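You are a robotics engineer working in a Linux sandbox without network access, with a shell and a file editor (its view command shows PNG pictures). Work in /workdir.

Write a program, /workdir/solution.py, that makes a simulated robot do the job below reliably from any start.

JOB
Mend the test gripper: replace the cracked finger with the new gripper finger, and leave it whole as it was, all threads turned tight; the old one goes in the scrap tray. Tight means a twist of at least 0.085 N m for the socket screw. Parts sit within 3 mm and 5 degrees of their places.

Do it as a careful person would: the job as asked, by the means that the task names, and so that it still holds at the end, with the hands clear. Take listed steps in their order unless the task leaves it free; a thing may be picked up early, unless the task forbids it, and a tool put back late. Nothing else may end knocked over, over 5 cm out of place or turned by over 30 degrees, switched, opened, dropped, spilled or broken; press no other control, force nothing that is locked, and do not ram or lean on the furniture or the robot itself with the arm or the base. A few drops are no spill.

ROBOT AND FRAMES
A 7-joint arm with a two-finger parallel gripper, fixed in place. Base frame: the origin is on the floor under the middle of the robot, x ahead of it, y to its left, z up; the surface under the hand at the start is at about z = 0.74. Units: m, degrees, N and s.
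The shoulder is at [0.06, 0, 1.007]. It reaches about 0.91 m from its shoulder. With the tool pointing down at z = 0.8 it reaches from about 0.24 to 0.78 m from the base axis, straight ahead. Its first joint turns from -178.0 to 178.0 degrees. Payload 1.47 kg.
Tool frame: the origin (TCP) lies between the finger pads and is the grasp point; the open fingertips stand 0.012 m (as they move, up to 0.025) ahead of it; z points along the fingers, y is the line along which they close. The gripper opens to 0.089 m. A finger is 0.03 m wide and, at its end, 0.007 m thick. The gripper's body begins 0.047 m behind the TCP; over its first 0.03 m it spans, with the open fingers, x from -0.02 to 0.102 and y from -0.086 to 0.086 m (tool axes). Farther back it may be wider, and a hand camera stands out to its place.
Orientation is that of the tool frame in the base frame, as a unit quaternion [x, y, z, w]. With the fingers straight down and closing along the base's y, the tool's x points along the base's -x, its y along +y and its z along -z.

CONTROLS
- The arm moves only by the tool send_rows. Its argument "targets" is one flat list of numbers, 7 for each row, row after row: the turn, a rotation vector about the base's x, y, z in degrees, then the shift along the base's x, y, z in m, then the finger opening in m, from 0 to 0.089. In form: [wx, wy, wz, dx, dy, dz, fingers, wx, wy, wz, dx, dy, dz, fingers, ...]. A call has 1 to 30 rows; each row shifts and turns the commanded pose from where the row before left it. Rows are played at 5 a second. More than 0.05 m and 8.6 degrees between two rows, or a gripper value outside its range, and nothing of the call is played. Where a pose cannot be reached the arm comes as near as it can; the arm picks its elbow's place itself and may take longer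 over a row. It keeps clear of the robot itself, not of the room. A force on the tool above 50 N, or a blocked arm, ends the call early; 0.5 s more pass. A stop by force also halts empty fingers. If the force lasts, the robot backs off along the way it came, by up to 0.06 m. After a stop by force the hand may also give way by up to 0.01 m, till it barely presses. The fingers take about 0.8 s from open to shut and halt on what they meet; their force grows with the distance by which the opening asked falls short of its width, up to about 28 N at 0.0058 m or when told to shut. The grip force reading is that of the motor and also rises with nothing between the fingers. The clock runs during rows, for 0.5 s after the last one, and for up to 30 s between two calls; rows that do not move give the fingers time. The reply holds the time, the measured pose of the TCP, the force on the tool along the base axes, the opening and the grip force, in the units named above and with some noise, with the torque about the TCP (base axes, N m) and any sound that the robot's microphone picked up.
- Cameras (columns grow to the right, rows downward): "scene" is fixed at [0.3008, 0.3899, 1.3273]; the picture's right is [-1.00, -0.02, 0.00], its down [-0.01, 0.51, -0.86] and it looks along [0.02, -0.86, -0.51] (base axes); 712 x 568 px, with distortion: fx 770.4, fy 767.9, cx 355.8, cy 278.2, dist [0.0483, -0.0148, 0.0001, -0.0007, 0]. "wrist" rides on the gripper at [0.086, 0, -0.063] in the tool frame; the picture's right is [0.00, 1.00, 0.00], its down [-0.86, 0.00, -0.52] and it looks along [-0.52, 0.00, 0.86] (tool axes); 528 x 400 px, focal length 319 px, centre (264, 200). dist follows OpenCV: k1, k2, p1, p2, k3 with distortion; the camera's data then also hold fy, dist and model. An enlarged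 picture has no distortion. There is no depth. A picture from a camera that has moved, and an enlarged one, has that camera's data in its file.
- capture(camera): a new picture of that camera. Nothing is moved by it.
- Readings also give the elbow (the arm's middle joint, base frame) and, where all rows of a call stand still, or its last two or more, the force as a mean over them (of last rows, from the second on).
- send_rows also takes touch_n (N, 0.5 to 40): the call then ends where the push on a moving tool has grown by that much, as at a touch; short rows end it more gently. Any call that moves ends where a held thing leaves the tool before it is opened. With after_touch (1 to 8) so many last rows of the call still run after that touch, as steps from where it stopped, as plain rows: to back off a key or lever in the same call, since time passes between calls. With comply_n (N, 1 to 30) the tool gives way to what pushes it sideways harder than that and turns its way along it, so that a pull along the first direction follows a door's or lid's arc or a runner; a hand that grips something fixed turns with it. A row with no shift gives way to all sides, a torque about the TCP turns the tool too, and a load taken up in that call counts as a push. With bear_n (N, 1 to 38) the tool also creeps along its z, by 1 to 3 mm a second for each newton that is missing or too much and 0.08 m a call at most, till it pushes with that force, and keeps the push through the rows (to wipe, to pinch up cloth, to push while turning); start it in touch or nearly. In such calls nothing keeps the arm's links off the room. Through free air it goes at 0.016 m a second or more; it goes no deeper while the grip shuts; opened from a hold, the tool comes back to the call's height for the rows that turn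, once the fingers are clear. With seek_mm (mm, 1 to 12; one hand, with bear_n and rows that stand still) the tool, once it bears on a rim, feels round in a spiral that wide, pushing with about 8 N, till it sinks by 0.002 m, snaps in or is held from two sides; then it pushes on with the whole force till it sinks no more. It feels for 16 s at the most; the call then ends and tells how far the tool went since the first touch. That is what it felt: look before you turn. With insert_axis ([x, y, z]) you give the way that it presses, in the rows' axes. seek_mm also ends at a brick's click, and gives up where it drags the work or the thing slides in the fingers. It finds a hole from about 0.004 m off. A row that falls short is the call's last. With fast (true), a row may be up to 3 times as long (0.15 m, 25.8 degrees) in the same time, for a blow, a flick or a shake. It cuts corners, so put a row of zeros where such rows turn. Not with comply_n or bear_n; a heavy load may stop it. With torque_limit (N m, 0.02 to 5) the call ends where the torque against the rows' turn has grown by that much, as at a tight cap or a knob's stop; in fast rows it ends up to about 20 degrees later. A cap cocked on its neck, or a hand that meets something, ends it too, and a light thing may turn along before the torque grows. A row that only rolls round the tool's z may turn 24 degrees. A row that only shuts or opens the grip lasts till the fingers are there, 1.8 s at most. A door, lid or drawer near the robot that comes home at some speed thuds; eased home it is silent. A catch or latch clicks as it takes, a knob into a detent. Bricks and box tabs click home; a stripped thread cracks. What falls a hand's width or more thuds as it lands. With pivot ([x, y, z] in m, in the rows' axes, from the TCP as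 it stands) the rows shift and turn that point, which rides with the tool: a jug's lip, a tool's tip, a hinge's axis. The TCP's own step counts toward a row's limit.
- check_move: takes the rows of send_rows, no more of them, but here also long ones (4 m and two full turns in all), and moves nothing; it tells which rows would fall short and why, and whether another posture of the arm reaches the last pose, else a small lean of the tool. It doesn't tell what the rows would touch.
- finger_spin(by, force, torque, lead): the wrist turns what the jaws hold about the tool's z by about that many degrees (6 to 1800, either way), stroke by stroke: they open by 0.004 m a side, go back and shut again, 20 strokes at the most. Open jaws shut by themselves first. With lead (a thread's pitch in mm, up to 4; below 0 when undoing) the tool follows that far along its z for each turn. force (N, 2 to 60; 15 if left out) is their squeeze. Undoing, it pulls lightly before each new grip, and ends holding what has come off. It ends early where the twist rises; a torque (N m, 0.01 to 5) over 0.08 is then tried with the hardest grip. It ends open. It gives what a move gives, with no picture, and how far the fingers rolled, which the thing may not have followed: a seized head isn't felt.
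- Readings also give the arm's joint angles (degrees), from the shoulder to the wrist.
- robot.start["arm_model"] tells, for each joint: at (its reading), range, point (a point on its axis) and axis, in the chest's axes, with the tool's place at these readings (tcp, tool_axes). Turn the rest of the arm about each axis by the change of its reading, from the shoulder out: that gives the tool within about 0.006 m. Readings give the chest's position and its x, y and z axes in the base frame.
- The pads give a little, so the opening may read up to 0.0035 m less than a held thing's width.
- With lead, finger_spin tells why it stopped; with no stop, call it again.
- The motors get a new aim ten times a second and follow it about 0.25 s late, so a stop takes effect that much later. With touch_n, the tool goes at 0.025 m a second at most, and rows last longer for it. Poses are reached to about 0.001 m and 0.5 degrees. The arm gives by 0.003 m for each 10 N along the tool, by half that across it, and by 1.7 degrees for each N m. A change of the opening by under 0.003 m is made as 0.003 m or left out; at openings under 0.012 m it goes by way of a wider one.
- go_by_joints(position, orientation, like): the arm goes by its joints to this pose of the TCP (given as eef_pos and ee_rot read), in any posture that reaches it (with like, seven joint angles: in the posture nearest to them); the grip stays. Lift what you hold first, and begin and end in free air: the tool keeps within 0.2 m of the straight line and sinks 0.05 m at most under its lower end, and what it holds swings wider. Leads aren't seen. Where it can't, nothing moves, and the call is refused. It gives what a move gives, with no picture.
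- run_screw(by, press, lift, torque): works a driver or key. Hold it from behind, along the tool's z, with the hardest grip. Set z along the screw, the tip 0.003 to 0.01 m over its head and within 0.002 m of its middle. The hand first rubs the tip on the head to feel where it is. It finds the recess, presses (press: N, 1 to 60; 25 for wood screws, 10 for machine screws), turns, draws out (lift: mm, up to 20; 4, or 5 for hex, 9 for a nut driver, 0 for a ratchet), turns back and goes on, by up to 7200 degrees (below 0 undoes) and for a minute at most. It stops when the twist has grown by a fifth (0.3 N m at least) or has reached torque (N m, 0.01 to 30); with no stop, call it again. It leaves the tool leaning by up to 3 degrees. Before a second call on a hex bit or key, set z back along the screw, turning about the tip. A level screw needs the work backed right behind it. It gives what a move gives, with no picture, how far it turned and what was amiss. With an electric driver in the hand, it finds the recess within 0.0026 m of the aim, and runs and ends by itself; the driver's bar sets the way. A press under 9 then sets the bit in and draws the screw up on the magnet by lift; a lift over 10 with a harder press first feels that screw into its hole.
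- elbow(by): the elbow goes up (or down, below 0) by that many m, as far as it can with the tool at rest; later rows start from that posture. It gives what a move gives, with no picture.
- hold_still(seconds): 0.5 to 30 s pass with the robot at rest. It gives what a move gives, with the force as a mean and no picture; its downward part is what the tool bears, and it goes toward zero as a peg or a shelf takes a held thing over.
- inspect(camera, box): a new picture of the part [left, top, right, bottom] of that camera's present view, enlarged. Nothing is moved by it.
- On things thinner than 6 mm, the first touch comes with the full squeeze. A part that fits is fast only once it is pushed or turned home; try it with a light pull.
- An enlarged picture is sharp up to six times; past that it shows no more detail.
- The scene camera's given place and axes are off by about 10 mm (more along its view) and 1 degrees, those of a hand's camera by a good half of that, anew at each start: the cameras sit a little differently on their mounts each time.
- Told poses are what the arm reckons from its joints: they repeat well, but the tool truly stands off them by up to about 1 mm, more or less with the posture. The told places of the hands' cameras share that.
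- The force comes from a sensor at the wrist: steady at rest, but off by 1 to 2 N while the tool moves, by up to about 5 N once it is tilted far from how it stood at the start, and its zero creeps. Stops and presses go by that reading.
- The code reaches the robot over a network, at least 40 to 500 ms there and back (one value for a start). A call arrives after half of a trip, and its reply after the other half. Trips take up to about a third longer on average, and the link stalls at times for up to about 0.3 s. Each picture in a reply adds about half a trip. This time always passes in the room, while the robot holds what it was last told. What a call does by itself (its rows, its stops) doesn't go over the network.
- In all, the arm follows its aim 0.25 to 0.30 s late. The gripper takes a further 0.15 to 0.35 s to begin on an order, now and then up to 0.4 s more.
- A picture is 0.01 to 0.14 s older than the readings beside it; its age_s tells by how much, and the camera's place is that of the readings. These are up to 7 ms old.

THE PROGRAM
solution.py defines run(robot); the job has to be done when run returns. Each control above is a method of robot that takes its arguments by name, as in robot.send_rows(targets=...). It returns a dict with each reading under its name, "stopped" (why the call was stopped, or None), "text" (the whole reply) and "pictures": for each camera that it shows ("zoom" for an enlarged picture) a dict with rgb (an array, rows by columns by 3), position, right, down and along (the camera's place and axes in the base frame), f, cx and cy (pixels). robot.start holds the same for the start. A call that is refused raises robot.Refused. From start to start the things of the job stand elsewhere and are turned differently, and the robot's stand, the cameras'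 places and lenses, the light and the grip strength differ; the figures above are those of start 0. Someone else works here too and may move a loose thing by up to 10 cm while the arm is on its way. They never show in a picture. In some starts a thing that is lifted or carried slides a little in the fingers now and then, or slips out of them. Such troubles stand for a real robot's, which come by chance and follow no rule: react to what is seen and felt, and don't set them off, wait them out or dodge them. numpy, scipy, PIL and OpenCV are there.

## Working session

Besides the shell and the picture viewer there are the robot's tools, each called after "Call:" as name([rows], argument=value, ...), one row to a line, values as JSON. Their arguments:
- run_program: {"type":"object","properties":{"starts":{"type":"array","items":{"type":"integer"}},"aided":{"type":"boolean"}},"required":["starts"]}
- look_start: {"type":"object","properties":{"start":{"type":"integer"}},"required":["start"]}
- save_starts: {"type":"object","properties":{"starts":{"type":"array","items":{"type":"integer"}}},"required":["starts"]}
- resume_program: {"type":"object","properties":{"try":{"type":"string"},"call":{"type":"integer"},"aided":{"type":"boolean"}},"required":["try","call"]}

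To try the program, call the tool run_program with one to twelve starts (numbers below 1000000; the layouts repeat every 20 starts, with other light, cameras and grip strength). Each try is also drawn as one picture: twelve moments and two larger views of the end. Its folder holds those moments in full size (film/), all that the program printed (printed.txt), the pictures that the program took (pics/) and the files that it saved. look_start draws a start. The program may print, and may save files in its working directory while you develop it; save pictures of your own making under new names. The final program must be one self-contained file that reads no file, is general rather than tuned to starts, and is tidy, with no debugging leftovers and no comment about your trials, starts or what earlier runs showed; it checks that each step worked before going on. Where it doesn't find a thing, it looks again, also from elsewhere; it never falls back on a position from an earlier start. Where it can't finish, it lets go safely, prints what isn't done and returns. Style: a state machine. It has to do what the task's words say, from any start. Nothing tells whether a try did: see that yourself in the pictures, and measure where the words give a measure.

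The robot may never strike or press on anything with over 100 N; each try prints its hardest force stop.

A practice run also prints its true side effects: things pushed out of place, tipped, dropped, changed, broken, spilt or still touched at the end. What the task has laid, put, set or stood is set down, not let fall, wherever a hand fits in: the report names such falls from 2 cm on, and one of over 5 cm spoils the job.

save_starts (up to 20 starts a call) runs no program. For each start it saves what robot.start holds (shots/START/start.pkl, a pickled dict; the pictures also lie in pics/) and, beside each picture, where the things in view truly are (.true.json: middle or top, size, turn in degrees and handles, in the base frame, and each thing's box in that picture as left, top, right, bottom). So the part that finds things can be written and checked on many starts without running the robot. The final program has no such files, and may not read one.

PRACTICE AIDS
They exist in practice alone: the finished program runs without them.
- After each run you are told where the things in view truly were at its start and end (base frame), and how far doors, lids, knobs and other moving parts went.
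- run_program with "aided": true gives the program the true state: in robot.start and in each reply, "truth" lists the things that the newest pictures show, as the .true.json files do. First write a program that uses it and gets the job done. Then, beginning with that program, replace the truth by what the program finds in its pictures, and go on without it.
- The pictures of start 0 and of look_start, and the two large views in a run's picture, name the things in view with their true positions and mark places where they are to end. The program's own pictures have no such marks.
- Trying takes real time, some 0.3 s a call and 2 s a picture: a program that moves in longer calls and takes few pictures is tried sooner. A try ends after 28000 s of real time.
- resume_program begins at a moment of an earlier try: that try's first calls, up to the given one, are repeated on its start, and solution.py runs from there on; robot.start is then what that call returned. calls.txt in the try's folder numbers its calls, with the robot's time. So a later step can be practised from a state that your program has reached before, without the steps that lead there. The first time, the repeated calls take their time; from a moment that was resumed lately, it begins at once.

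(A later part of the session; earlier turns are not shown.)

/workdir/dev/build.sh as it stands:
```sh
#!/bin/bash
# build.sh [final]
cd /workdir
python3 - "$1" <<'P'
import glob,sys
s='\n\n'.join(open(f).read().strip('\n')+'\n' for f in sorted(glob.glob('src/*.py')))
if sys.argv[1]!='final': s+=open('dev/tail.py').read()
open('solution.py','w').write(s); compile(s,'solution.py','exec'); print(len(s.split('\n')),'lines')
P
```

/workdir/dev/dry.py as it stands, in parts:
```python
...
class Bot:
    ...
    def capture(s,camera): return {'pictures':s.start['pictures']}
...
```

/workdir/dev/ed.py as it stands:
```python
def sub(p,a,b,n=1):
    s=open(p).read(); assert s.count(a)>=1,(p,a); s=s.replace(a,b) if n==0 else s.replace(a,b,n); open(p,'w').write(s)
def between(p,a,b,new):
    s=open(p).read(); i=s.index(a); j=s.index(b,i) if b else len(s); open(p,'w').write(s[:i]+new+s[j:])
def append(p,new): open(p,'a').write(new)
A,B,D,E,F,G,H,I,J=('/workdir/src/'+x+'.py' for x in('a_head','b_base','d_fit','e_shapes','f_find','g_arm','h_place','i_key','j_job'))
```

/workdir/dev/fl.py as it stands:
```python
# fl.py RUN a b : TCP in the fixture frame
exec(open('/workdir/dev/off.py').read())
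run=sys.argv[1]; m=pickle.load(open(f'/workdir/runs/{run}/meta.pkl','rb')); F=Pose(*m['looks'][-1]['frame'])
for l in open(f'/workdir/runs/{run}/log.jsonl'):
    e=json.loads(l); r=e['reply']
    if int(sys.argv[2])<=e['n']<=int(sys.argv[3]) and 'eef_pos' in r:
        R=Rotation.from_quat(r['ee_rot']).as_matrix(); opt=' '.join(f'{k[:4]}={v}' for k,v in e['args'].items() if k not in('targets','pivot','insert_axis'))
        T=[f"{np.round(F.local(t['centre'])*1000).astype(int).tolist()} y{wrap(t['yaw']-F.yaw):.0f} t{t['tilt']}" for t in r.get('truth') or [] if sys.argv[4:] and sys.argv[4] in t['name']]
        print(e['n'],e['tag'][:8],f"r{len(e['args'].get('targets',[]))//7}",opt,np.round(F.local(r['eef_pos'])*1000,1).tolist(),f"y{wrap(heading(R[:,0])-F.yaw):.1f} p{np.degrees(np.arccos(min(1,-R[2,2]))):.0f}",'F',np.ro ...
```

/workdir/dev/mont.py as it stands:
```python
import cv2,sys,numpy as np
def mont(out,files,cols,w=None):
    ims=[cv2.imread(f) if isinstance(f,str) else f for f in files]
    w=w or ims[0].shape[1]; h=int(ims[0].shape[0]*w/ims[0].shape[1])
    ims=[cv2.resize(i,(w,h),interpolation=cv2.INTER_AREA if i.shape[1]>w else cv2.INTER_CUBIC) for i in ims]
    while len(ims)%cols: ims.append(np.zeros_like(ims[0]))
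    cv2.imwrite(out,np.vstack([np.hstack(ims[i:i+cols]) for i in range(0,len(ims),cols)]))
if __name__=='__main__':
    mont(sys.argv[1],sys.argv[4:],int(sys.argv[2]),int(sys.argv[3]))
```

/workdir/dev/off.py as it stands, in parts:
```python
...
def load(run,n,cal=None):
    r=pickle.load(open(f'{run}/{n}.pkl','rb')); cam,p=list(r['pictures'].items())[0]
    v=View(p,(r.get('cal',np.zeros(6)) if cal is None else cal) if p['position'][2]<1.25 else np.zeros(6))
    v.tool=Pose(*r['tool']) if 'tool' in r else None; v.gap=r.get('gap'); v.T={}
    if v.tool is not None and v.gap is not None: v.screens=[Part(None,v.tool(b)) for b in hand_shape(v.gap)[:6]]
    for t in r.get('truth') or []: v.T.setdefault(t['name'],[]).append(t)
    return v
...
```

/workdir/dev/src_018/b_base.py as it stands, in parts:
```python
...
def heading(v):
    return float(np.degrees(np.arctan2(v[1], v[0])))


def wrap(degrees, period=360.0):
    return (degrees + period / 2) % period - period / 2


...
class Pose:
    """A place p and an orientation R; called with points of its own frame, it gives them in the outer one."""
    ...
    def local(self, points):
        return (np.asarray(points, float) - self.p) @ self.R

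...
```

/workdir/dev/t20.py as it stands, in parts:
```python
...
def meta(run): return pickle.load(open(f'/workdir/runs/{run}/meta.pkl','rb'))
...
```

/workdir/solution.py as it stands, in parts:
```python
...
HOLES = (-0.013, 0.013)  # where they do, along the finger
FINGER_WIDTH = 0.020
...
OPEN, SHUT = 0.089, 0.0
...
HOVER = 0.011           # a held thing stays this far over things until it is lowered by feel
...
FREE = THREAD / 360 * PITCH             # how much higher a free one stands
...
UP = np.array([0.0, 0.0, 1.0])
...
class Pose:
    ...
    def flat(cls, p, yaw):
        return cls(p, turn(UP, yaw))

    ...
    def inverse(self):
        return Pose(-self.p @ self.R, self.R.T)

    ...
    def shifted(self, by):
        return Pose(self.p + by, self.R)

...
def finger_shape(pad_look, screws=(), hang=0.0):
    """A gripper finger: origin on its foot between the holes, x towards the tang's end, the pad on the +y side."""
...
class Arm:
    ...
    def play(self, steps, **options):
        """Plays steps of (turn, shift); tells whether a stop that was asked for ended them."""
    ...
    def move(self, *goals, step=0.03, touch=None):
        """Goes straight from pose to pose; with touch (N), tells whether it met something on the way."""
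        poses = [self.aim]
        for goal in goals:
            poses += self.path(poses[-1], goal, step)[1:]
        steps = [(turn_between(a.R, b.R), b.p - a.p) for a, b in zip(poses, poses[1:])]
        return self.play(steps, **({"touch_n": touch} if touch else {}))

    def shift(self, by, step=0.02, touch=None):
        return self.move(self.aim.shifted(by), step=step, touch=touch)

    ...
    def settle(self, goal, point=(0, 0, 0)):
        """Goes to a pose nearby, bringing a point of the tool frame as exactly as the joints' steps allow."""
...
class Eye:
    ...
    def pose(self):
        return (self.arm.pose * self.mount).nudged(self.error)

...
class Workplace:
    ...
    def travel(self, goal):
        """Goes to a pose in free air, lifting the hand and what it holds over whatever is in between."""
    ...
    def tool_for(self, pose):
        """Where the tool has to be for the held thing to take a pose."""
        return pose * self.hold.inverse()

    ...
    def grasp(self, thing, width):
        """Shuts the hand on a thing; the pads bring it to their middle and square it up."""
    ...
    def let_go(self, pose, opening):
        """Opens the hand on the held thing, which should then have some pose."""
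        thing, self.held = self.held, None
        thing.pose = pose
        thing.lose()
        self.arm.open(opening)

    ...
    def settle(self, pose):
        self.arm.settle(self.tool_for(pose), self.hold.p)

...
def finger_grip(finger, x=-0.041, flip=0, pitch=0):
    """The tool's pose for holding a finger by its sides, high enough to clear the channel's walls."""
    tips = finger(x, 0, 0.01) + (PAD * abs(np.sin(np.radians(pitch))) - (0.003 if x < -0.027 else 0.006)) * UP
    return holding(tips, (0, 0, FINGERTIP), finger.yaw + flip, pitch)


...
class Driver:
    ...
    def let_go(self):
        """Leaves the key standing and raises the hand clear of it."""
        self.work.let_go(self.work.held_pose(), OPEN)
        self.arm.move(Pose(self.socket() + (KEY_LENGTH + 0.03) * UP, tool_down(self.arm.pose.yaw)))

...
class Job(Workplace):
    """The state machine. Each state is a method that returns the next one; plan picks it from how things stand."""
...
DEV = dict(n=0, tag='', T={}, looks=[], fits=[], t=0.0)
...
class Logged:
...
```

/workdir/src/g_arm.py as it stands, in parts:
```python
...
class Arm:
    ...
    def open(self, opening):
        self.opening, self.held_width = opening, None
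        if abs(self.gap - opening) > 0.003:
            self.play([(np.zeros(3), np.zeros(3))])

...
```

```bash
cd /workdir; grep -n "TAKE_NEW" runs/025_start81/notes.txt | head -2; awk '/TAKE_NEW/{f=1} f' runs/025_start81/notes.txt | head -60 | cut -c1-200; grep -c FETCH_NEW runs/025_start81/notes.txt; grep "new finger mid" runs/025_start81/notes.txt | cut -c1-200 | tail -12
```

```text
90:[249 t481] TAKE_NEW
[249 t481] TAKE_NEW
[255 t495]    confirm the new finger [-98.7, -154.6, 0.0] y-96.0 q0.91
[264 t507]    take the new finger hold [41.0, 0.0, 32.2] [0.0, 0.0] pitch 0 true centre [4.2, -1.9, 22.2]
[265 t509] FIT_NEW
[268 t513]    fit_held [41.5, -1.2, 33.2] was [41.0, 0.0, 32.2] lean [1.4, 0.0] q0.92 true centre [4.1, -2.2, 22.3]
[279 t534] CHECK_THING
[284 t544]    locate the new finger mid [-37.2, 2.7, 39.2] true [-37.5, 1.6, 39.0] tilt 2 up [0.03, 0.03, 1.0] y0.6 q0.91
[284 t544]    new_place astray
[284 t544] CHECK_THING
[288 t559]    locate the front screw mid [-13.1, 0.5, 38.0] true [-14.5, -0.5, 38.0] tilt 0 up [0.03, 0.02, 1.0] y0.6 q0.93
[288 t559]    screw_place new finger
[288 t559] CHECK_THING
[292 t566]    locate the rear screw mid [13.2, 0.5, 38.4] true [11.5, -0.5, 38.0] tilt 0 up [0.03, 0.02, 1.0] y0.6 q0.97
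[292 t566]    screw_place new finger
[292 t566] FETCH_NEW
[297 t577]    take the new finger hold [41.1, -0.0, 33.3] [-1.8, 0.0] pitch 0 true centre [3.3, -1.6, 24.1]
[301 t586] CHECK_THING
[306 t596]    locate the new finger mid [-35.9, 2.9, 39.9] true [-37.5, 1.6, 39.0] tilt 2 up [0.03, 0.01, 1.0] y0.9 q0.87
[306 t596]    new_place astray
[306 t596] CHECK_THING
[310 t604]    locate the front screw mid [-13.1, 0.6, 38.3] true [-14.5, -0.5, 38.0] tilt 0 up [0.03, 0.01, 1.0] y0.8 q0.94
[310 t604]    screw_place new finger
[310 t604] CHECK_THING
[314 t611]    locate the rear screw mid [13.0, 0.4, 38.1] true [11.5, -0.5, 38.0] tilt 0 up [0.03, 0.01, 1.0] y0.8 q0.97
[314 t611]    screw_place new finger
[314 t611] FETCH_NEW
[319 t621]    take the new finger hold [42.3, -0.0, 32.5] [-1.6, 0.0] pitch 0 true centre [3.3, -2.2, 23.9]
[323 t630] CHECK_THING
[328 t640]    locate the new finger mid [-36.3, 2.8, 39.6] true [-37.5, 1.6, 39.0] tilt 2 up [0.03, 0.01, 1.0] y0.9 q0.87
[328 t640]    new_place astray
[328 t640] CHECK_THING
[332 t648]    locate the front screw mid [-13.1, 0.4, 38.0] true [-14.5, -0.5, 38.0] tilt 0 up [0.03, 0.01, 1.0] y0.9 q0.95
[332 t648]    screw_place new finger
[332 t648] CHECK_THING
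[336 t655]    locate the rear screw mid [13.1, 0.4, 38.2] true [11.5, -0.5, 38.0] tilt 0 up [0.03, 0.01, 1.0] y0.9 q0.97
[336 t655]    screw_place new finger
[336 t655] FETCH_NEW
[342 t667]    take the new finger hold [42.1, -0.0, 33.1] [-1.7, 0.0] pitch 0 true centre [3.4, -1.9, 24.3]
[346 t675] CHECK_THING
[351 t685]    locate the new finger mid [-36.3, 2.6, 39.7] true [-37.5, 1.6, 39.0] tilt 2 up [0.03, 0.01, 1.0] y0.9 q0.86
[351 t685]    new_place astray
[351 t685] CHECK_THING
[355 t693]    locate the front screw mid [-13.0, 0.6, 38.3] true [-14.5, -0.5, 38.0] tilt 0 up [0.03, 0.01, 1.0] y0.9 q0.94
[355 t693]    screw_place new finger
[355 t693] CHECK_THING
[359 t700]    locate the rear screw mid [13.1, 0.6, 38.2] true [11.5, -0.5, 38.0] tilt 0 up [0.03, 0.01, 1.0] y0.9 q0.99
[359 t700]    screw_place new finger
[359 t700] FETCH_NEW
[364 t710]    take the new finger hold [42.5, -0.0, 32.6] [-1.9, 0.0] pitch 0 true centre [3.7, -1.9, 24.0]
[368 t719] CHECK_THING
[373 t729]    locate the new finger mid [-35.9, 2.6, 39.3] true [-37.5, 1.6, 39.0] tilt 2 up [0.03, 0.01, 1.0] y0.9 q0.88
[373 t729]    new_place astray
[373 t729] CHECK_THING
[377 t736]    locate the front screw mid [-13.0, 0.8, 38.2] true [-14.5, -0.5, 38.0] tilt 0 up [0.03, 0.01, 1.0] y0.9 q0.93
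[377 t736]    screw_place new finger
[377 t736] CHECK_THING
[381 t744]    locate the rear screw mid [13.1, 0.5, 38.4] true [11.5, -0.5, 38.0] tilt 0 up [0.03, 0.01, 1.0] y0.9 q0.99
[381 t744]    screw_place new finger
[381 t744] FETCH_NEW
[390 t758]    take the new finger hold [42.3, -0.0, 33.7] [-1.4, 0.0] pitch 0 true centre [3.3, -1.8, 24.4]
45
[1070 t2118]    locate the new finger mid [-36.0, 2.7, 39.6] true [-37.5, 1.6, 39.0] tilt 2 up [0.03, 0.01, 1.0] y0.7 q0.88
[1093 t2163]    locate the new finger mid [-35.9, 2.4, 39.7] true [-37.5, 1.6, 39.0] tilt 2 up [0.03, 0.01, 1.0] y1.2 q0.87
[1115 t2208]    locate the new finger mid [-37.2, 2.8, 39.1] true [-38.5, 1.6, 39.0] tilt 2 up [0.03, 0.0, 1.0] y1.3 q0.90
[1137 t2252]    locate the new finger mid [-36.3, 2.7, 39.6] true [-37.5, 1.6, 39.0] tilt 2 up [0.03, 0.01, 1.0] y0.8 q0.88
[1161 t2299]    locate the new finger mid [-36.1, 2.7, 39.6] true [-37.5, 1.6, 39.0] tilt 2 up [0.03, 0.01, 1.0] y0.8 q0.86
[1184 t2344]    locate the new finger mid [-36.3, 2.8, 40.0] true [-37.5, 1.6, 39.0] tilt 2 up [0.03, 0.01, 1.0] y0.8 q0.86
[1206 t2389]    locate the new finger mid [-36.2, 2.6, 39.4] true [-37.5, 1.6, 39.0] tilt 2 up [0.03, 0.01, 1.0] y0.9 q0.85
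[1229 t2435]    locate the new finger mid [-36.8, 3.1, 39.5] true [-37.5, 1.6, 39.0] tilt 2 up [0.03, 0.01, 1.0] y0.7 q0.92
[1251 t2479]    locate the new finger mid [-36.8, 2.4, 39.6] true [-37.5, 1.6, 39.0] tilt 2 up [0.03, 0.01, 1.0] y0.9 q0.90
[1274 t2525]    locate the new finger mid [-35.8, 2.9, 39.4] true [-37.5, 1.6, 39.0] tilt 2 up [0.03, 0.01, 1.0] y0.7 q0.88
[1296 t2570]    locate the new finger mid [-36.1, 2.8, 39.7] true [-37.5, 1.6, 39.0] tilt 2 up [0.03, 0.01, 1.0] y0.7 q0.89
[1318 t2615]    locate the new finger mid [-36.5, 2.7, 39.7] true [-37.5, 1.6, 39.0] tilt 2 up [0.03, 0.01, 1.0] y1.3 q0.86
```

```bash
cd /workdir; grep -h -B1 "new_place" runs/02[2-5]_*/notes.txt | grep -A1 "mid \[-3[0-9]" | grep -v "^--" | paste - - | awk '{print}' | sed 's/locate the new finger//; s/\[[0-9]* t[0-9]*\]//g' | tr -s ' ' | awk '/channel/{c++; if(c%4==0)print} !/channel/{a++; if(a<12)print}' | cut -c1-150
```

```text
 mid [-37.0, 2.3, 38.0] true [-37.2, 2.5, 38.0] tilt 0 up [-0.0, 0.01, 1.0] y0.3 q0.95	 new_place channel
 mid [-37.0, 2.5, 37.3] true [-36.8, 1.6, 38.0] tilt 0 up [-0.01, 0.0, 1.0] y0.1 q0.98	 new_place channel
 mid [-36.8, 2.5, 38.8] true [-36.5, 3.1, 38.0] tilt 0 up [0.02, -0.0, 1.0] y0.7 q0.86	 new_place astray
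 mid [-37.2, 2.4, 37.6] true [-35.9, 2.9, 38.0] tilt 0 up [0.01, 0.01, 1.0] y0.5 q0.95	 new_place channel
 mid [-38.0, 2.1, 37.4] true [-38.4, 2.1, 38.0] tilt 0 up [-0.01, -0.0, 1.0] y0.3 q0.90	 new_place channel
 mid [-37.0, 2.5, 38.0] true [-37.0, 2.7, 38.0] tilt 0 up [-0.0, 0.01, 1.0] y0.0 q0.94	 new_place channel
 mid [-37.1, 1.8, 37.3] true [-37.6, 1.2, 38.0] tilt 0 up [0.0, 0.0, 1.0] y0.4 q0.93	 new_place channel
 mid [-37.3, 2.1, 38.1] true [-36.0, 2.7, 38.0] tilt 0 up [0.0, 0.01, 1.0] y0.2 q0.96	 new_place channel
 mid [-37.5, 2.4, 37.4] true [-37.2, 1.5, 38.0] tilt 0 up [0.0, 0.01, 1.0] y0.5 q0.97	 new_place channel
 mid [-37.2, 2.7, 39.2] true [-37.5, 1.6, 39.0] tilt 2 up [0.03, 0.03, 1.0] y0.6 q0.91	 new_place astray
 mid [-35.9, 2.9, 39.9] true [-37.5, 1.6, 39.0] tilt 2 up [0.03, 0.01, 1.0] y0.9 q0.87	 new_place astray
 mid [-36.3, 2.8, 39.6] true [-37.5, 1.6, 39.0] tilt 2 up [0.03, 0.01, 1.0] y0.9 q0.87	 new_place astray
 mid [-36.3, 2.6, 39.7] true [-37.5, 1.6, 39.0] tilt 2 up [0.03, 0.01, 1.0] y0.9 q0.86	 new_place astray
 mid [-35.9, 2.6, 39.3] true [-37.5, 1.6, 39.0] tilt 2 up [0.03, 0.01, 1.0] y0.9 q0.88	 new_place astray
 mid [-37.4, 2.8, 39.3] true [-37.5, 1.6, 39.0] tilt 2 up [0.03, 0.03, 1.0] y0.7 q0.90	 new_place astray
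 mid [-36.3, 2.5, 39.8] true [-37.5, 1.6, 39.0] tilt 2 up [0.03, 0.01, 1.0] y0.9 q0.85	 new_place astray
 mid [-36.3, 3.2, 39.8] true [-37.5, 1.6, 39.0] tilt 2 up [0.03, 0.01, 1.0] y0.8 q0.86	 new_place astray
 mid [-36.1, 2.7, 39.6] true [-37.5, 1.6, 39.0] tilt 2 up [0.03, 0.01, 1.0] y0.9 q0.86	 new_place astray
 mid [-36.4, 2.9, 39.5] true [-37.5, 1.6, 39.0] tilt 2 up [0.03, 0.01, 1.0] y0.9 q0.87	 new_place astray
 mid [-37.4, 2.3, 37.5] true [-35.9, 3.4, 38.0] tilt 0 up [-0.01, -0.0, 1.0] y0.1 q0.92	 new_place channel
 mid [-37.2, 2.3, 37.8] true [-36.5, 2.6, 38.0] tilt 0 up [-0.0, 0.01, 1.0] y0.4 q0.94	 new_place channel
 mid [-37.1, 2.4, 37.3] true [-37.2, 2.0, 38.0] tilt 0 up [-0.0, 0.01, 1.0] y0.2 q0.97	 new_place channel
```

```bash
cd /workdir; python3 dev/fl.py 025_start81 268 302 "gripper finger" | cut -c1-150; python3 dev/fv.py 025_start81 2 760 282 284 288 292 && echo ok
```

```text
269 fit_new r5  [-42.5, 0.2, 75.6] y0.2 p0 F [0.0, 0.5, -1.0] g19.9  [-39, 2, 54] y-89 t0
270 fit_new r1  [-41.6, 0.6, 76.6] y0.2 p0 F [-0.1, 0.6, -0.9] g19.9  [-38, 3, 54] y-89 t0
271 fit_new r1  [-41.9, -1.2, 76.0] y0.2 p0 F [-0.1, 0.5, -1.0] g19.9  [-38, 1, 54] y-89 t0
272 fit_new r1  [-41.5, 0.6, 76.7] y0.2 p0 F [-0.3, 0.4, -1.0] g19.9  [-38, 3, 55] y-89 t0
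273 fit_new r1  [-42.6, -0.5, 76.2] y0.2 p0 F [-0.4, 0.3, -0.9] g19.9  [-39, 2, 54] y-89 t0
274 fit_new r1  [-41.4, 0.5, 76.0] y0.2 p0 F [-0.4, 0.7, -0.8] g19.9  [-38, 3, 54] y-89 t0
275 fit_new r8 touc=3 [-42.2, -0.4, 63.0] y0.2 p0 F [-0.5, 0.3, -0.8] g19.9 STOP [-38, 2, 40] y-89 t1
276 fit_new r18 bear=5 [-42.0, -0.6, 61.8] y0.2 p0 F [-4.3, 0.3, 4.4] g19.9  [-38, 2, 39] y-89 t2
277 fit_new r4 touc=3 [-42.0, -0.6, 61.8] y0.2 p0 F [-1.4, 0.4, 2.7] g19.9 STOP [-38, 2, 39] y-89 t2
278 fit_new r1  [-41.9, 0.5, 59.4] y-0.0 p0 F [-0.1, 0.7, 0.1] g26.9  [-38, 2, 39] y-90 t2
279 fit_new r3  [-42.0, 0.2, 109.4] y-0.0 p0 F [0.0, 0.7, -0.1] g26.9  [-38, 2, 39] y-90 t2
280 check_th r1  [-41.8, 0.1, 109.6] y-0.0 p0 F [-0.1, 0.8, -0.3] g88.9  [-38, 2, 39] y-90 t2
281 check_th r9  [-42.0, -6.6, 167.3] y45.4 p0 F [-0.3, 0.4, -0.1] g88.9  [-38, 2, 39] y-90 t2
283 check_th r19  [-37.2, 10.2, 167.1] y-75.0 p0 F [-0.5, 0.8, 0.0] g88.9  [-38, 2, 39] y-90 t2
285 check_th r4  [-16.2, 10.3, 175.6] y-74.1 p0 F [-0.5, 0.4, 0.2] g88.9  [-38, 2, 39] y-90 t2
287 check_th r19  [-19.1, -7.0, 176.2] y45.8 p0 F [-0.2, 0.6, 0.4] g88.9  [-38, 2, 39] y-90 t2
289 check_th r4  [6.4, -6.8, 176.5] y46.3 p0 F [-0.4, 0.5, 0.1] g88.9  [-38, 2, 39] y-90 t2
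291 check_th r18  [10.4, 11.2, 176.8] y-73.2 p0 F [-0.3, 0.5, 0.1] g88.9  [-38, 2, 39] y-90 t2
293 fetch_ne r1  [10.5, 11.2, 176.8] y-73.4 p0 F [-0.2, 0.6, 0.3] g35.1  [-38, 2, 39] y-90 t2
294 fetch_ne r12  [-41.2, -0.4, 102.6] y0.2 p0 F [-0.1, 0.8, 0.2] g35.1  [-38, 2, 39] y-90 t2
295 fetch_ne r1  [-40.8, 0.2, 83.0] y-0.3 p0 F [-0.4, 0.7, 0.2] g35.1  [-38, 2, 39] y-90 t2
296 fetch_ne r6 touc=4 [-40.8, 0.3, 62.8] y0.2 p0 F [-0.2, 0.6, 0.2] g35.1  [-38, 2, 39] y-90 t2
297 fetch_ne r1  [-40.8, 0.1, 63.1] y0.0 p0 F [-0.4, 0.2, 0.7] g19.9  [-38, 2, 39] y-90 t2
298 fetch_ne r18 bear=5 [-40.8, 0.1, 63.0] y0.0 p0 F [-3.6, 1.1, 5.5] g19.9  [-38, 2, 39] y-90 t2
299 fetch_ne r4 touc=3 [-40.8, 0.2, 63.1] y0.0 p0 F [-0.8, 0.7, 0.9] g19.9 STOP [-38, 2, 39] y-90 t2
300 fetch_ne r1  [-40.8, 0.2, 63.1] y0.0 p0 F [-0.1, 0.6, 0.3] g26.9  [-38, 2, 39] y-90 t2
301 fetch_ne r3  [-40.9, 0.2, 112.5] y0.0 p0 F [-0.4, 0.3, 0.0] g26.9  [-38, 2, 39] y-90 t2
302 check_th r1  [-40.5, -0.0, 113.1] y0.0 p0 F [-0.2, 0.4, 0.2] g88.9  [-38, 2, 39] y-90 t2
ok
```

View /workdir/dev/m.png

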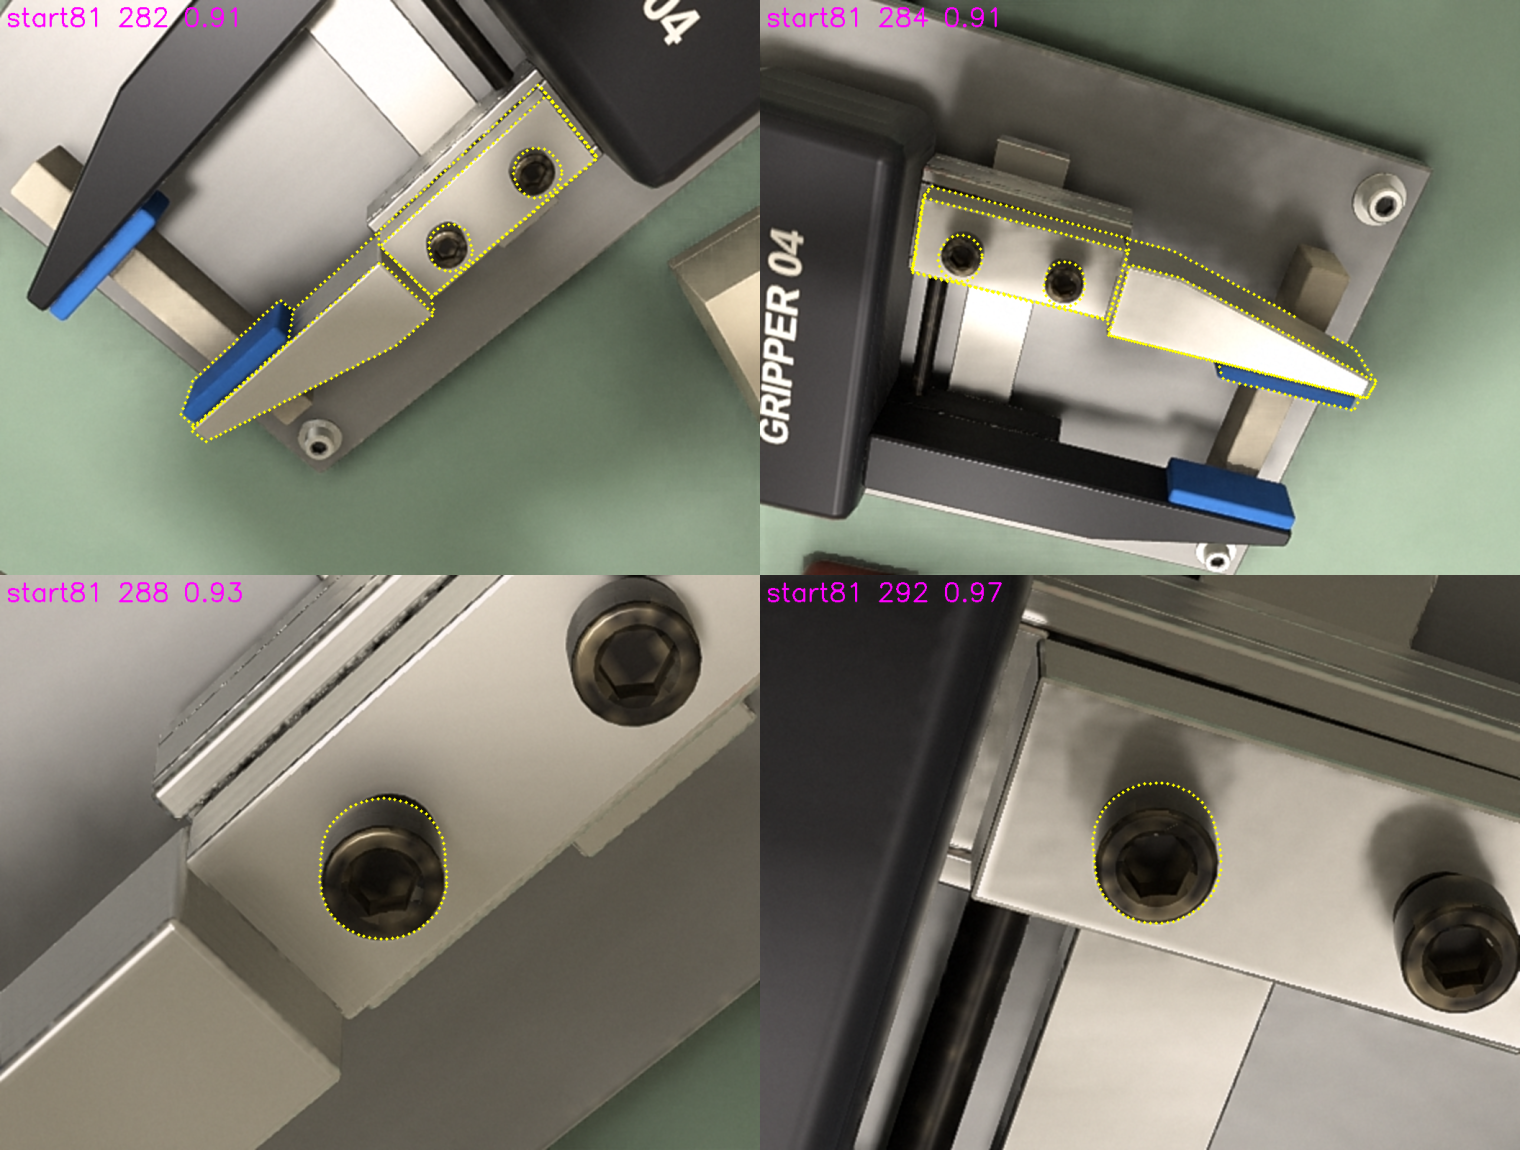

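```bash
cd /workdir; cat > dev/fitlog.py <<'E'
exec(open('/workdir/dev/off.py').read())
for f in sorted(sum((glob.glob(f'/workdir/runs/{p}*/log.jsonl') for p in sys.argv[1:]),[])):
    run=f.split('/')[-2]; m=pickle.load(open(f'/workdir/runs/{run}/meta.pkl','rb')); F=Pose(*m['looks'][-1]['frame'])
    L=[json.loads(l) for l in open(f) if '"fit_new"' in l[:40]]
    for i,e in enumerate(L):
        if e['args'].get('bear_n'):
            o=[]
            for k in (i-1,i,i+1):
                r=L[k]['reply']; p=F.local(r['eef_pos'])*1000; o.append(f"{np.round(p,1).tolist()} F{np.round(r['ft_force']@F.R).astype(int).tolist()}")
            R=Rotation.from_quat(r['ee_rot']).as_matrix(); T=[t for t in L[i+2]['reply'].get('truth') or [] if t['name']=='gripper finger']
            print(run[1:3]+run[9:].rjust(3),f"fy{wrap(F.yaw,45):.1f} ty{wrap(heading(R[:,0]),45):.1f}",*o,f"Tz{r['wrist_torque'][2]}",T and T[0]['tilt'])
E
python3 dev/fitlog.py 024 025 | cut -c1-170
```

```text
24 15 fy0.0 ty0.2 [-41.2, -0.1, 60.0] F[-1, 0, 0] [-41.3, 0.1, 59.9] F[-2, 0, 4] [-40.0, 0.1, 60.1] F[-1, 0, 3] Tz0.0 0
24 17 fy0.2 ty0.3 [-41.6, -0.2, 60.5] F[0, 0, 1] [-41.6, -0.1, 60.4] F[0, 1, 4] [-40.2, -0.3, 60.6] F[-1, 0, 3] Tz0.02 0
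24 19 fy0.4 ty0.2 [-41.3, -0.4, 60.7] F[0, 0, 0] [-41.7, -0.1, 60.6] F[0, -1, 3] [-40.8, -0.3, 60.6] F[-1, 0, 3] Tz-0.04 0
24  2 fy0.1 ty0.2 [-41.5, 0.6, 60.9] F[1, 0, 0] [-41.5, 0.6, 60.9] F[1, 2, 4] [-41.5, 0.6, 60.9] F[0, 1, 3] Tz0.0 0
24 45 fy0.1 ty0.0 [-41.1, 0.4, 60.1] F[0, 0, 0] [-41.5, 0.4, 60.0] F[-2, 0, 4] [-40.6, 0.4, 60.1] F[-1, 0, 2] Tz0.03 0
24 47 fy0.1 ty-0.0 [-41.4, -0.3, 62.7] F[0, 0, -1] [-41.7, -0.1, 59.8] F[-1, 1, 4] [-40.9, -0.2, 60.2] F[-1, 1, 3] Tz-0.03 0
24  5 fy0.1 ty0.4 [-41.5, -0.3, 60.7] F[2, 1, -1] [-41.7, -0.3, 59.9] F[1, 1, 3] [-40.4, -0.1, 59.9] F[0, 1, 3] Tz0.01 0
24 55 fy0.2 ty0.1 [-42.3, -0.2, 60.2] F[0, 0, 0] [-41.0, -0.4, 59.6] F[0, 0, 3] [-40.9, -0.3, 59.6] F[-2, 0, 3] Tz-0.01 0
24 76 fy0.1 ty0.1 [-41.6, 0.1, 60.1] F[0, 0, 1] [-42.0, 0.2, 60.1] F[-1, 0, 5] [-40.7, 0.2, 60.2] F[-1, 0, 3] Tz0.01 0
24 78 fy0.2 ty0.3 [-43.2, -0.8, 60.3] F[0, 1, 1] [-43.1, -0.5, 60.3] F[-1, 0, 5] [-42.7, -0.7, 60.2] F[-1, 1, 4] Tz-0.02 0
24 79 fy0.4 ty0.3 [-42.9, -1.0, 61.0] F[0, -1, 0] [-43.1, -0.7, 59.9] F[-1, -2, 4] [-41.9, -0.8, 60.0] F[1, -2, 2] Tz-0.08 0
25 80 fy0.0 ty-0.2 [-41.7, 0.2, 59.8] F[-1, 1, 1] [-41.7, -0.0, 59.8] F[-2, 1, 5] [-41.1, 0.2, 59.6] F[-1, 1, 3] Tz0.01 0
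25 81 fy0.1 ty0.3 [-42.2, -0.4, 63.0] F[0, 0, -1] [-42.0, -0.6, 61.8] F[-4, 0, 4] [-42.0, -0.6, 61.8] F[-1, 0, 3] Tz0.0 2
25 82 fy0.6 ty0.5 [-41.5, -0.1, 64.8] F[0, 0, -1] [-41.6, 0.4, 60.1] F[-1, 0, 3] [-40.9, 0.3, 60.0] F[-1, 0, 3] Tz-0.03 0
25 83 fy0.2 ty0.2 [-41.9, -0.1, 59.6] F[0, 0, 0] [-41.9, -0.0, 59.6] F[-1, 0, 4] [-41.1, -0.0, 59.5] F[-1, -1, 0] Tz0.0 0
25 84 fy0.4 ty0.3 [-41.4, 0.4, 65.2] F[1, 1, -1] [-41.7, 0.1, 60.6] F[1, 1, 4] [-41.7, 0.0, 60.6] F[-1, 1, 4] Tz0.03 0
25 85 fy-0.0 ty0.2 [-41.6, -0.1, 59.5] F[0, 1, 0] [-41.7, 0.1, 59.5] F[-1, 0, 4] [-40.7, -0.1, 59.3] F[-1, 1, 3] Tz0.01 0
25 86 fy0.4 ty0.4 [-40.7, 0.0, 59.5] F[1, 0, 1] [-40.6, -0.0, 59.6] F[0, 0, 4] [-39.6, 0.1, 59.6] F[-1, 0, 3] Tz-0.02 0
25 87 fy0.4 ty0.3 [-41.6, -0.6, 59.6] F[0, 0, 1] [-41.7, -0.7, 59.5] F[-1, 1, 5] [-40.6, -0.4, 59.8] F[-1, 1, 4] Tz-0.05 0
25 88 fy-0.2 ty-0.1 [-41.1, -0.1, 60.3] F[0, 0, 0] [-41.3, -0.3, 60.2] F[-2, 0, 5] [-40.5, -0.1, 60.0] F[-2, 0, 3] Tz0.01 0
25 89 fy0.4 ty0.4 [-42.0, -0.5, 59.3] F[1, 0, 0] [-41.8, -0.3, 59.3] F[-1, 0, 4] [-41.0, -0.5, 59.3] F[0, 0, 3] Tz0.0 0
25  9 fy0.5 ty0.6 [-40.5, 0.1, 65.1] F[0, 0, -1] [-40.1, 0.1, 63.8] F[-2, 0, 4] [-39.8, 0.1, 63.8] F[-1, 0, 3] Tz-0.18 0
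25 90 fy0.3 ty0.3 [-41.5, 0.0, 59.6] F[0, 0, 0] [-41.4, 0.0, 59.5] F[-2, 0, 5] [-40.5, -0.1, 59.4] F[-2, 0, 3] Tz-0.01 0
```

```bash
cd /workdir; export OMP_NUM_THREADS=1; sed -n '266,270p' runs/025_start81/calls.txt | cut -c1-120; cat > dev/mkex.py <<'E'
# mkex.py RUN body.py : solution.py = src + dev tail + state of RUN + experiment body
exec(open('/workdir/dev/off.py').read())
import os
run=sys.argv[1]; m=pickle.load(open(f'/workdir/runs/{run}/meta.pkl','rb')); l=m['looks'][-1]
st=pickle.load(open('/workdir/shots/0/start.pkl','rb'))
os.system('/workdir/dev/build.sh')
s=open('/workdir/solution.py').read()
s+=f"\nFRAME=Pose({l['frame'][0].tolist()},{l['frame'][1].tolist()}); CAL=np.array({l['cal'].tolist()})\n"+open(sys.argv[2]).read()
open('/workdir/solution.py','w').write(s)
E
cat > dev/ex_fit.py <<'E'
def run(robot):
    global JOB
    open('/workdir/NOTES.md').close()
    R = Logged(robot)
    if 'pictures' not in R.start or 'wrist' not in R.start['pictures'] or 'eef_pos' not in R.start:
        R.start = dict(R.start); R.start.update(robot.hold_still(seconds=0.5)); R.start['pictures'] = robot.capture(camera='wrist')['pictures']
    j = JOB = Job(R); j.eye.error = CAL; j.gripper.pose = j.leaflet.pose = FRAME
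    arm = j.arm; arm.opening = SHUT; arm.held_width = FINGER_WIDTH
    j.new.shape = finger_shape("blue", HOLES, hang=FREE); j.held = j.new; j.hold = finger_grip(j.seat).inverse() * j.seat
    seat = j.seat
    def st():
        t = DEV['T']['gripper finger'][0]; p = FRAME.local(arm.pose.p) * 1000
        return f"z{p[2]:.1f} u{p[0]:.1f} t{t['tilt']} F{np.round(DEV['last']['ft_force'] @ FRAME.R).astype(int).tolist()} T{arm.torque[2]}"
    def wig(steps, n=2, force=5):
        arm.play([(np.array([0, 0, s[2] / n]), seat.R[:, :2] @ s[:2] * 0.0012 / n) for s in steps for _ in range(n)], bear_n=force, insert_axis=[0, 0, -1])
    A = [(0, 1, 0), (0, -1, 0), (0, -1, 0), (-1, 0, 0), (0, 1, 0), (0, 1, 0), (0, -1, 0), (1, 0, 0), (0, 0, 0)]
    Y = [(0, 0, 1.5), (0, 0, -1.5), (0, 0, -1.5), (0, 0, 1.5), (0, 0, 0)]
    U = [(-1, 0, 0), (-1, 0, 0), (0, 0, 0), (1, 0, 0), (1, 0, 0), (0, 0, 0)]
    try:
        for du, dv, dy in [(-1, 0, 0), (-1, -0.5, 0.3), (-1, 0, 1), (-1, 0, -1), (0.7, 0, 0), (1.5, 0, 0), (-2.5, 0, 0), (-1, 1, 0), (-1, -1, 0), (-1, -1, 1.2), (-1, 1, -1.2), (-1, 0.8, 1), (-1, -0.8, -1), (-1, 0, 2), (-1, 0, -2), (-2, -0.5, 0.5)]:
            above = Pose.flat(seat(du / 1000, dv / 1000, 0), seat.yaw + dy)
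            j.travel(j.tool_for(above.shifted((FREE + HOVER) * UP))); j.settle(above.shifted((FREE + HOVER) * UP))
            arm.shift(-(FREE + HOVER + 0.006) * UP, step=0.003, touch=3)
            o = [st()]
            for name, w in (('A', A), ('Y', Y), ('U', U), ('A', A), ('Y', Y)):
                wig(w); o.append(name + ' ' + st())
                if DEV['T']['gripper finger'][0]['tilt'] == 0 and FRAME.local(arm.pose.p)[2] < 0.061: break
            arm.shift(0.003 * seat.R[:, 0], step=0.001, touch=3)
            j.let_go(seat, 0.027); o.append('open ' + st())
            print((du, dv, dy), ' | '.join(o))
            arm.move(finger_grip(seat).shifted(0.003 * UP), step=0.004); arm.settle(finger_grip(seat)); j.grasp(j.new, FINGER_WIDTH); arm.shift(0.016 * UP, step=0.005)
    except Exception: print(traceback.format_exc()[-400:])
E
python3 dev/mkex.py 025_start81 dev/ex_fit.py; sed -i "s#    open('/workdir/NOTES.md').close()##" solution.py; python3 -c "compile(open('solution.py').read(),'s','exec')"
```

```text
266 512.9 s send_rows
267 513.2 s capture
268 513.7 s inspect
269 517.8 s send_rows
270 518.9 s send_rows
2158 lines
```

```bash
cd /workdir; export OMP_NUM_THREADS=1; python3 - <<'E'
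exec(open('/workdir/dev/ed.py').read())
sub('/workdir/dev/mkex.py','''+open(sys.argv[2]).read()''','''+f"MODEL={json.loads(json.dumps(st['arm_model'],default=lambda x:np.asarray(x).tolist()))}\\n"+open(sys.argv[2]).read()''')
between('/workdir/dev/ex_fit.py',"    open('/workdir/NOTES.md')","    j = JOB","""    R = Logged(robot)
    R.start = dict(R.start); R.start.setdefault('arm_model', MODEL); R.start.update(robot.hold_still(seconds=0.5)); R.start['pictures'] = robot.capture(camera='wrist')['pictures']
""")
E
python3 dev/mkex.py 025_start81 dev/ex_fit.py; python3 -c "compile(open('solution.py').read(),'s','exec')"
```

```text
2158 lines
```

Call:
resume_program(try="025_start81", call=269, aided=true)

```text
start 81: the program ran to its end; ended at 1004 s after 257 calls; force stops 0; side effects: gr finger is still touched; picture: runs/026_start81/film.png
truly, at the start (base frame, m): gripper finger middle [0.332, 0.534, 0.75], turned -96.0 degrees; socket screw middle [0.214, 0.639, 0.773], turned 0.0 degrees; socket screw middle [0.214, 0.613, 0.773], turned 0.0 degrees; cracked finger middle [0.212, 0.589, 0.778], turned 0.0 degrees; scrap top [0.01, 0.605, 0.744], turned 0.0 degrees; motor driver middle [-0.185, 0.49, 0.753], turned 0.0 degrees; plug-in relay middle [-0.155, 0.57, 0.758], turned 0.0 degrees; motor driver middle [-0.255, 0.49, 0.755], turned 0.0 degrees; plug-in relay middle [-0.155, 0.638, 0.758], turned 0.0 degrees; processor card middle [-0.148, 0.723, 0.776], turned 0.0 degrees; scrap tray middle [0.01, 0.605, 0.754], turned 0.0 degrees; card stand middle [-0.148, 0.725, 0.748], turned 0.0 degrees
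truly, at the end (base frame, m): gripper finger middle [0.211, 0.589, 0.794], turned 1.0 degrees; socket screw middle [0.214, 0.638, 0.78], turned 50.0 degrees; socket screw middle [0.214, 0.612, 0.785], turned -37.0 degrees; cracked finger middle [0.009, 0.605, 0.754], turned 1.0 degrees; scrap top [0.01, 0.605, 0.744], turned 0.0 degrees; tool block middle [0.334, 0.668, 0.756], turned -7.0 degrees; hex key middle [0.36, 0.665, 0.797], turned 173.0 degrees; scrap tray middle [0.01, 0.605, 0.754], turned 0.0 degrees; leaflet middle [0.268, 0.922, 0.873], turned 12.0 degrees; plug-in relay middle [-0.155, 0.57, 0.758], turned 0.0 degrees; plug-in relay middle [-0.155, 0.638, 0.758], turned 0.0 degrees; processor card middle [-0.148, 0.723, 0.776], turned 0.0 degrees; card stand middle [-0.148, 0.725, 0.748], turned 0.0 degrees; motor driver middle [-0.185, 0.49, 0.753], turned 0.0 degrees
7 u-40.8 t0 F[-2, -1, 4] T-0.12 | A z61.7 u-40.8 t0 F[-2, -1, 4] T-0.11 | Y z61.7 u-40.6 t0 F[-3, -1, 5] T-0.18 | open z61.5 u-40.7 t0 F[0, 0, 0] T0.0
(1.5, 0, 0) z60.9 u-40.6 t2 F[-1, 1, 1] T0.0 | A z60.8 u-40.6 t2 F[-3, 1, 4] T0.01 | Y z60.8 u-40.5 t2 F[-3, 1, 6] T-0.06 | U z60.8 u-40.6 t2 F[-2, 1, 4] T-0.01 | A z60.8 u-40.5 t2 F[-3, 1, 4] T0.01 | Y z60.8 u-40.6 t2 F[-2, 1, 4] T-0.08 | open z60.6 u-40.7 t2 F[0, 1, 0] T0.0
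(-2.5, 0, 0) z68.8 u-45.4 t6 F[4, 0, -1] T-0.01 | A z60.2 u-46.0 t0 F[1, 0, 6] T-0.01 | open z61.6 u-45.1 t0 F[0, 0, 0] T0.0
(-1, 1, 0) z61.0 u-40.9 t0 F[2, -1, 0] T-0.09 | A z61.0 u-41.0 t0 F[0, -1, 3] T-0.09 | Y z60.9 u-40.7 t0 F[0, -1, 3] T-0.11 | open z60.9 u-40.4 t0 F[0, 0, 0] T0.01
(-1, -1, 0) z67.1 u-42.3 t4 F[3, 1, -3] T0.02 | A z61.7 u-42.3 t0 F[-2, 1, 6] T-0.02 | Y z61.6 u-41.9 t0 F[-2, 1, 5] T0.0 | U z61.7 u-42.3 t0 F[-1, 1, 4] T0.0 | A z61.6 u-42.0 t0 F[-1, 1, 6] T0.01 | Y z61.7 u-41.8 t0 F[-1, 1, 4] T-0.06 | open z58.7 u-41.5 t0 F[0, 0, 0] T0.0
(-1, -1, 1.2) z62.6 u-41.2 t0 F[-1, 1, 0] T-0.03 | A z62.1 u-40.9 t1 F[-2, 1, 5] T-0.09 | Y z60.9 u-41.3 t1 F[-1, 3, 4] T-0.37 | U z60.7 u-41.4 t1 F[0, 2, 4] T-0.31 | A z60.6 u-41.4 t1 F[0, 2, 4] T-0.3 | Y z60.0 u-41.3 t0 F[-2, 3, 4] T-0.39 | open z60.0 u-41.2 t0 F[0, 0, 0] T-0.01
(-1, 1, -1.2) z73.8 u-40.6 t12 F[2, -1, -1] T-0.07 | A z63.3 u-42.1 t2 F[-2, -2, 3] T-0.01 | Y z61.8 u-41.9 t1 F[-2, -2, 4] T-0.02 | U z61.8 u-42.0 t0 F[-2, -2, 4] T0.01 | A z61.8 u-41.9 t1 F[-2, -2, 4] T0.01 | Y z61.7 u-41.8 t0 F[-2, -3, 4] T-0.03 | open z61.7 u-41.8 t0 F[0, 0, 0] T0.0
(-1, 0.8, 1) z74.3 u-42.0 t11 F[0, 0, -1] T-0.01 | A z60.4 u-43.0 t0 F[-3, 0, 5] T-0.06 | open z57.9 u-41.8 t0 F[0, 0, 0] T0.0
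(-1, -0.8, -1) z60.6 u-41.5 t0 F[0, 1, 1] T0.02 | A z60.6 u-41.3 t0 F[-2, 1, 4] T0.04 | open z58.1 u-41.5 t0 F[0, 0, 0] T0.01
(-1, 0, 2) z71.8 u-41.0 t8 F[0, 0, -3] T0.01 | A z65.4 u-42.7 t4 F[-2, 0, 4] T-0.32 | Y z63.7 u-42.0 t2 F[-4, 1, 5] T-0.49 | U z63.1 u-42.2 t2 F[-4, 2, 5] T-0.45 | A z62.6 u-42.2 t1 F[-4, 2, 5] T-0.43 | Y z61.4 u-41.8 t1 F[-2, 3, 4] T-0.49 | open z59.4 u-41.9 t0 F[0, 0, 0] T0.01
(-1, 0, -2) z63.2 u-41.2 t2 F[0, 0, -2] T0.08 | A z60.9 u-40.8 t0 F[-2, -1, 4] T0.14 | open z60.8 u-40.8 t0 F[0, 0, 0] T0.0
(-2, -0.5, 0.5) z71.5 u-42.6 t9 F[0, 0, -1] T0.0 | A z62.4 u-43.9 t1 F[-1, 1, 4] T-0.2 | Y z61.6 u-42.9 t0 F[0, 1, 3] T-0.14 | U z61.6 u-43.4 t0 F[-1, 1, 5] T-0.13 | A z61.6 u-43.4 t0 F[-1, 1, 4] T-0.12 | Y z61.6 u-43.1 t0 F[-1, 1, 5] T-0.23 | open z61.6 u-43.2 t0 F[0, 0, 0] T0.0
```

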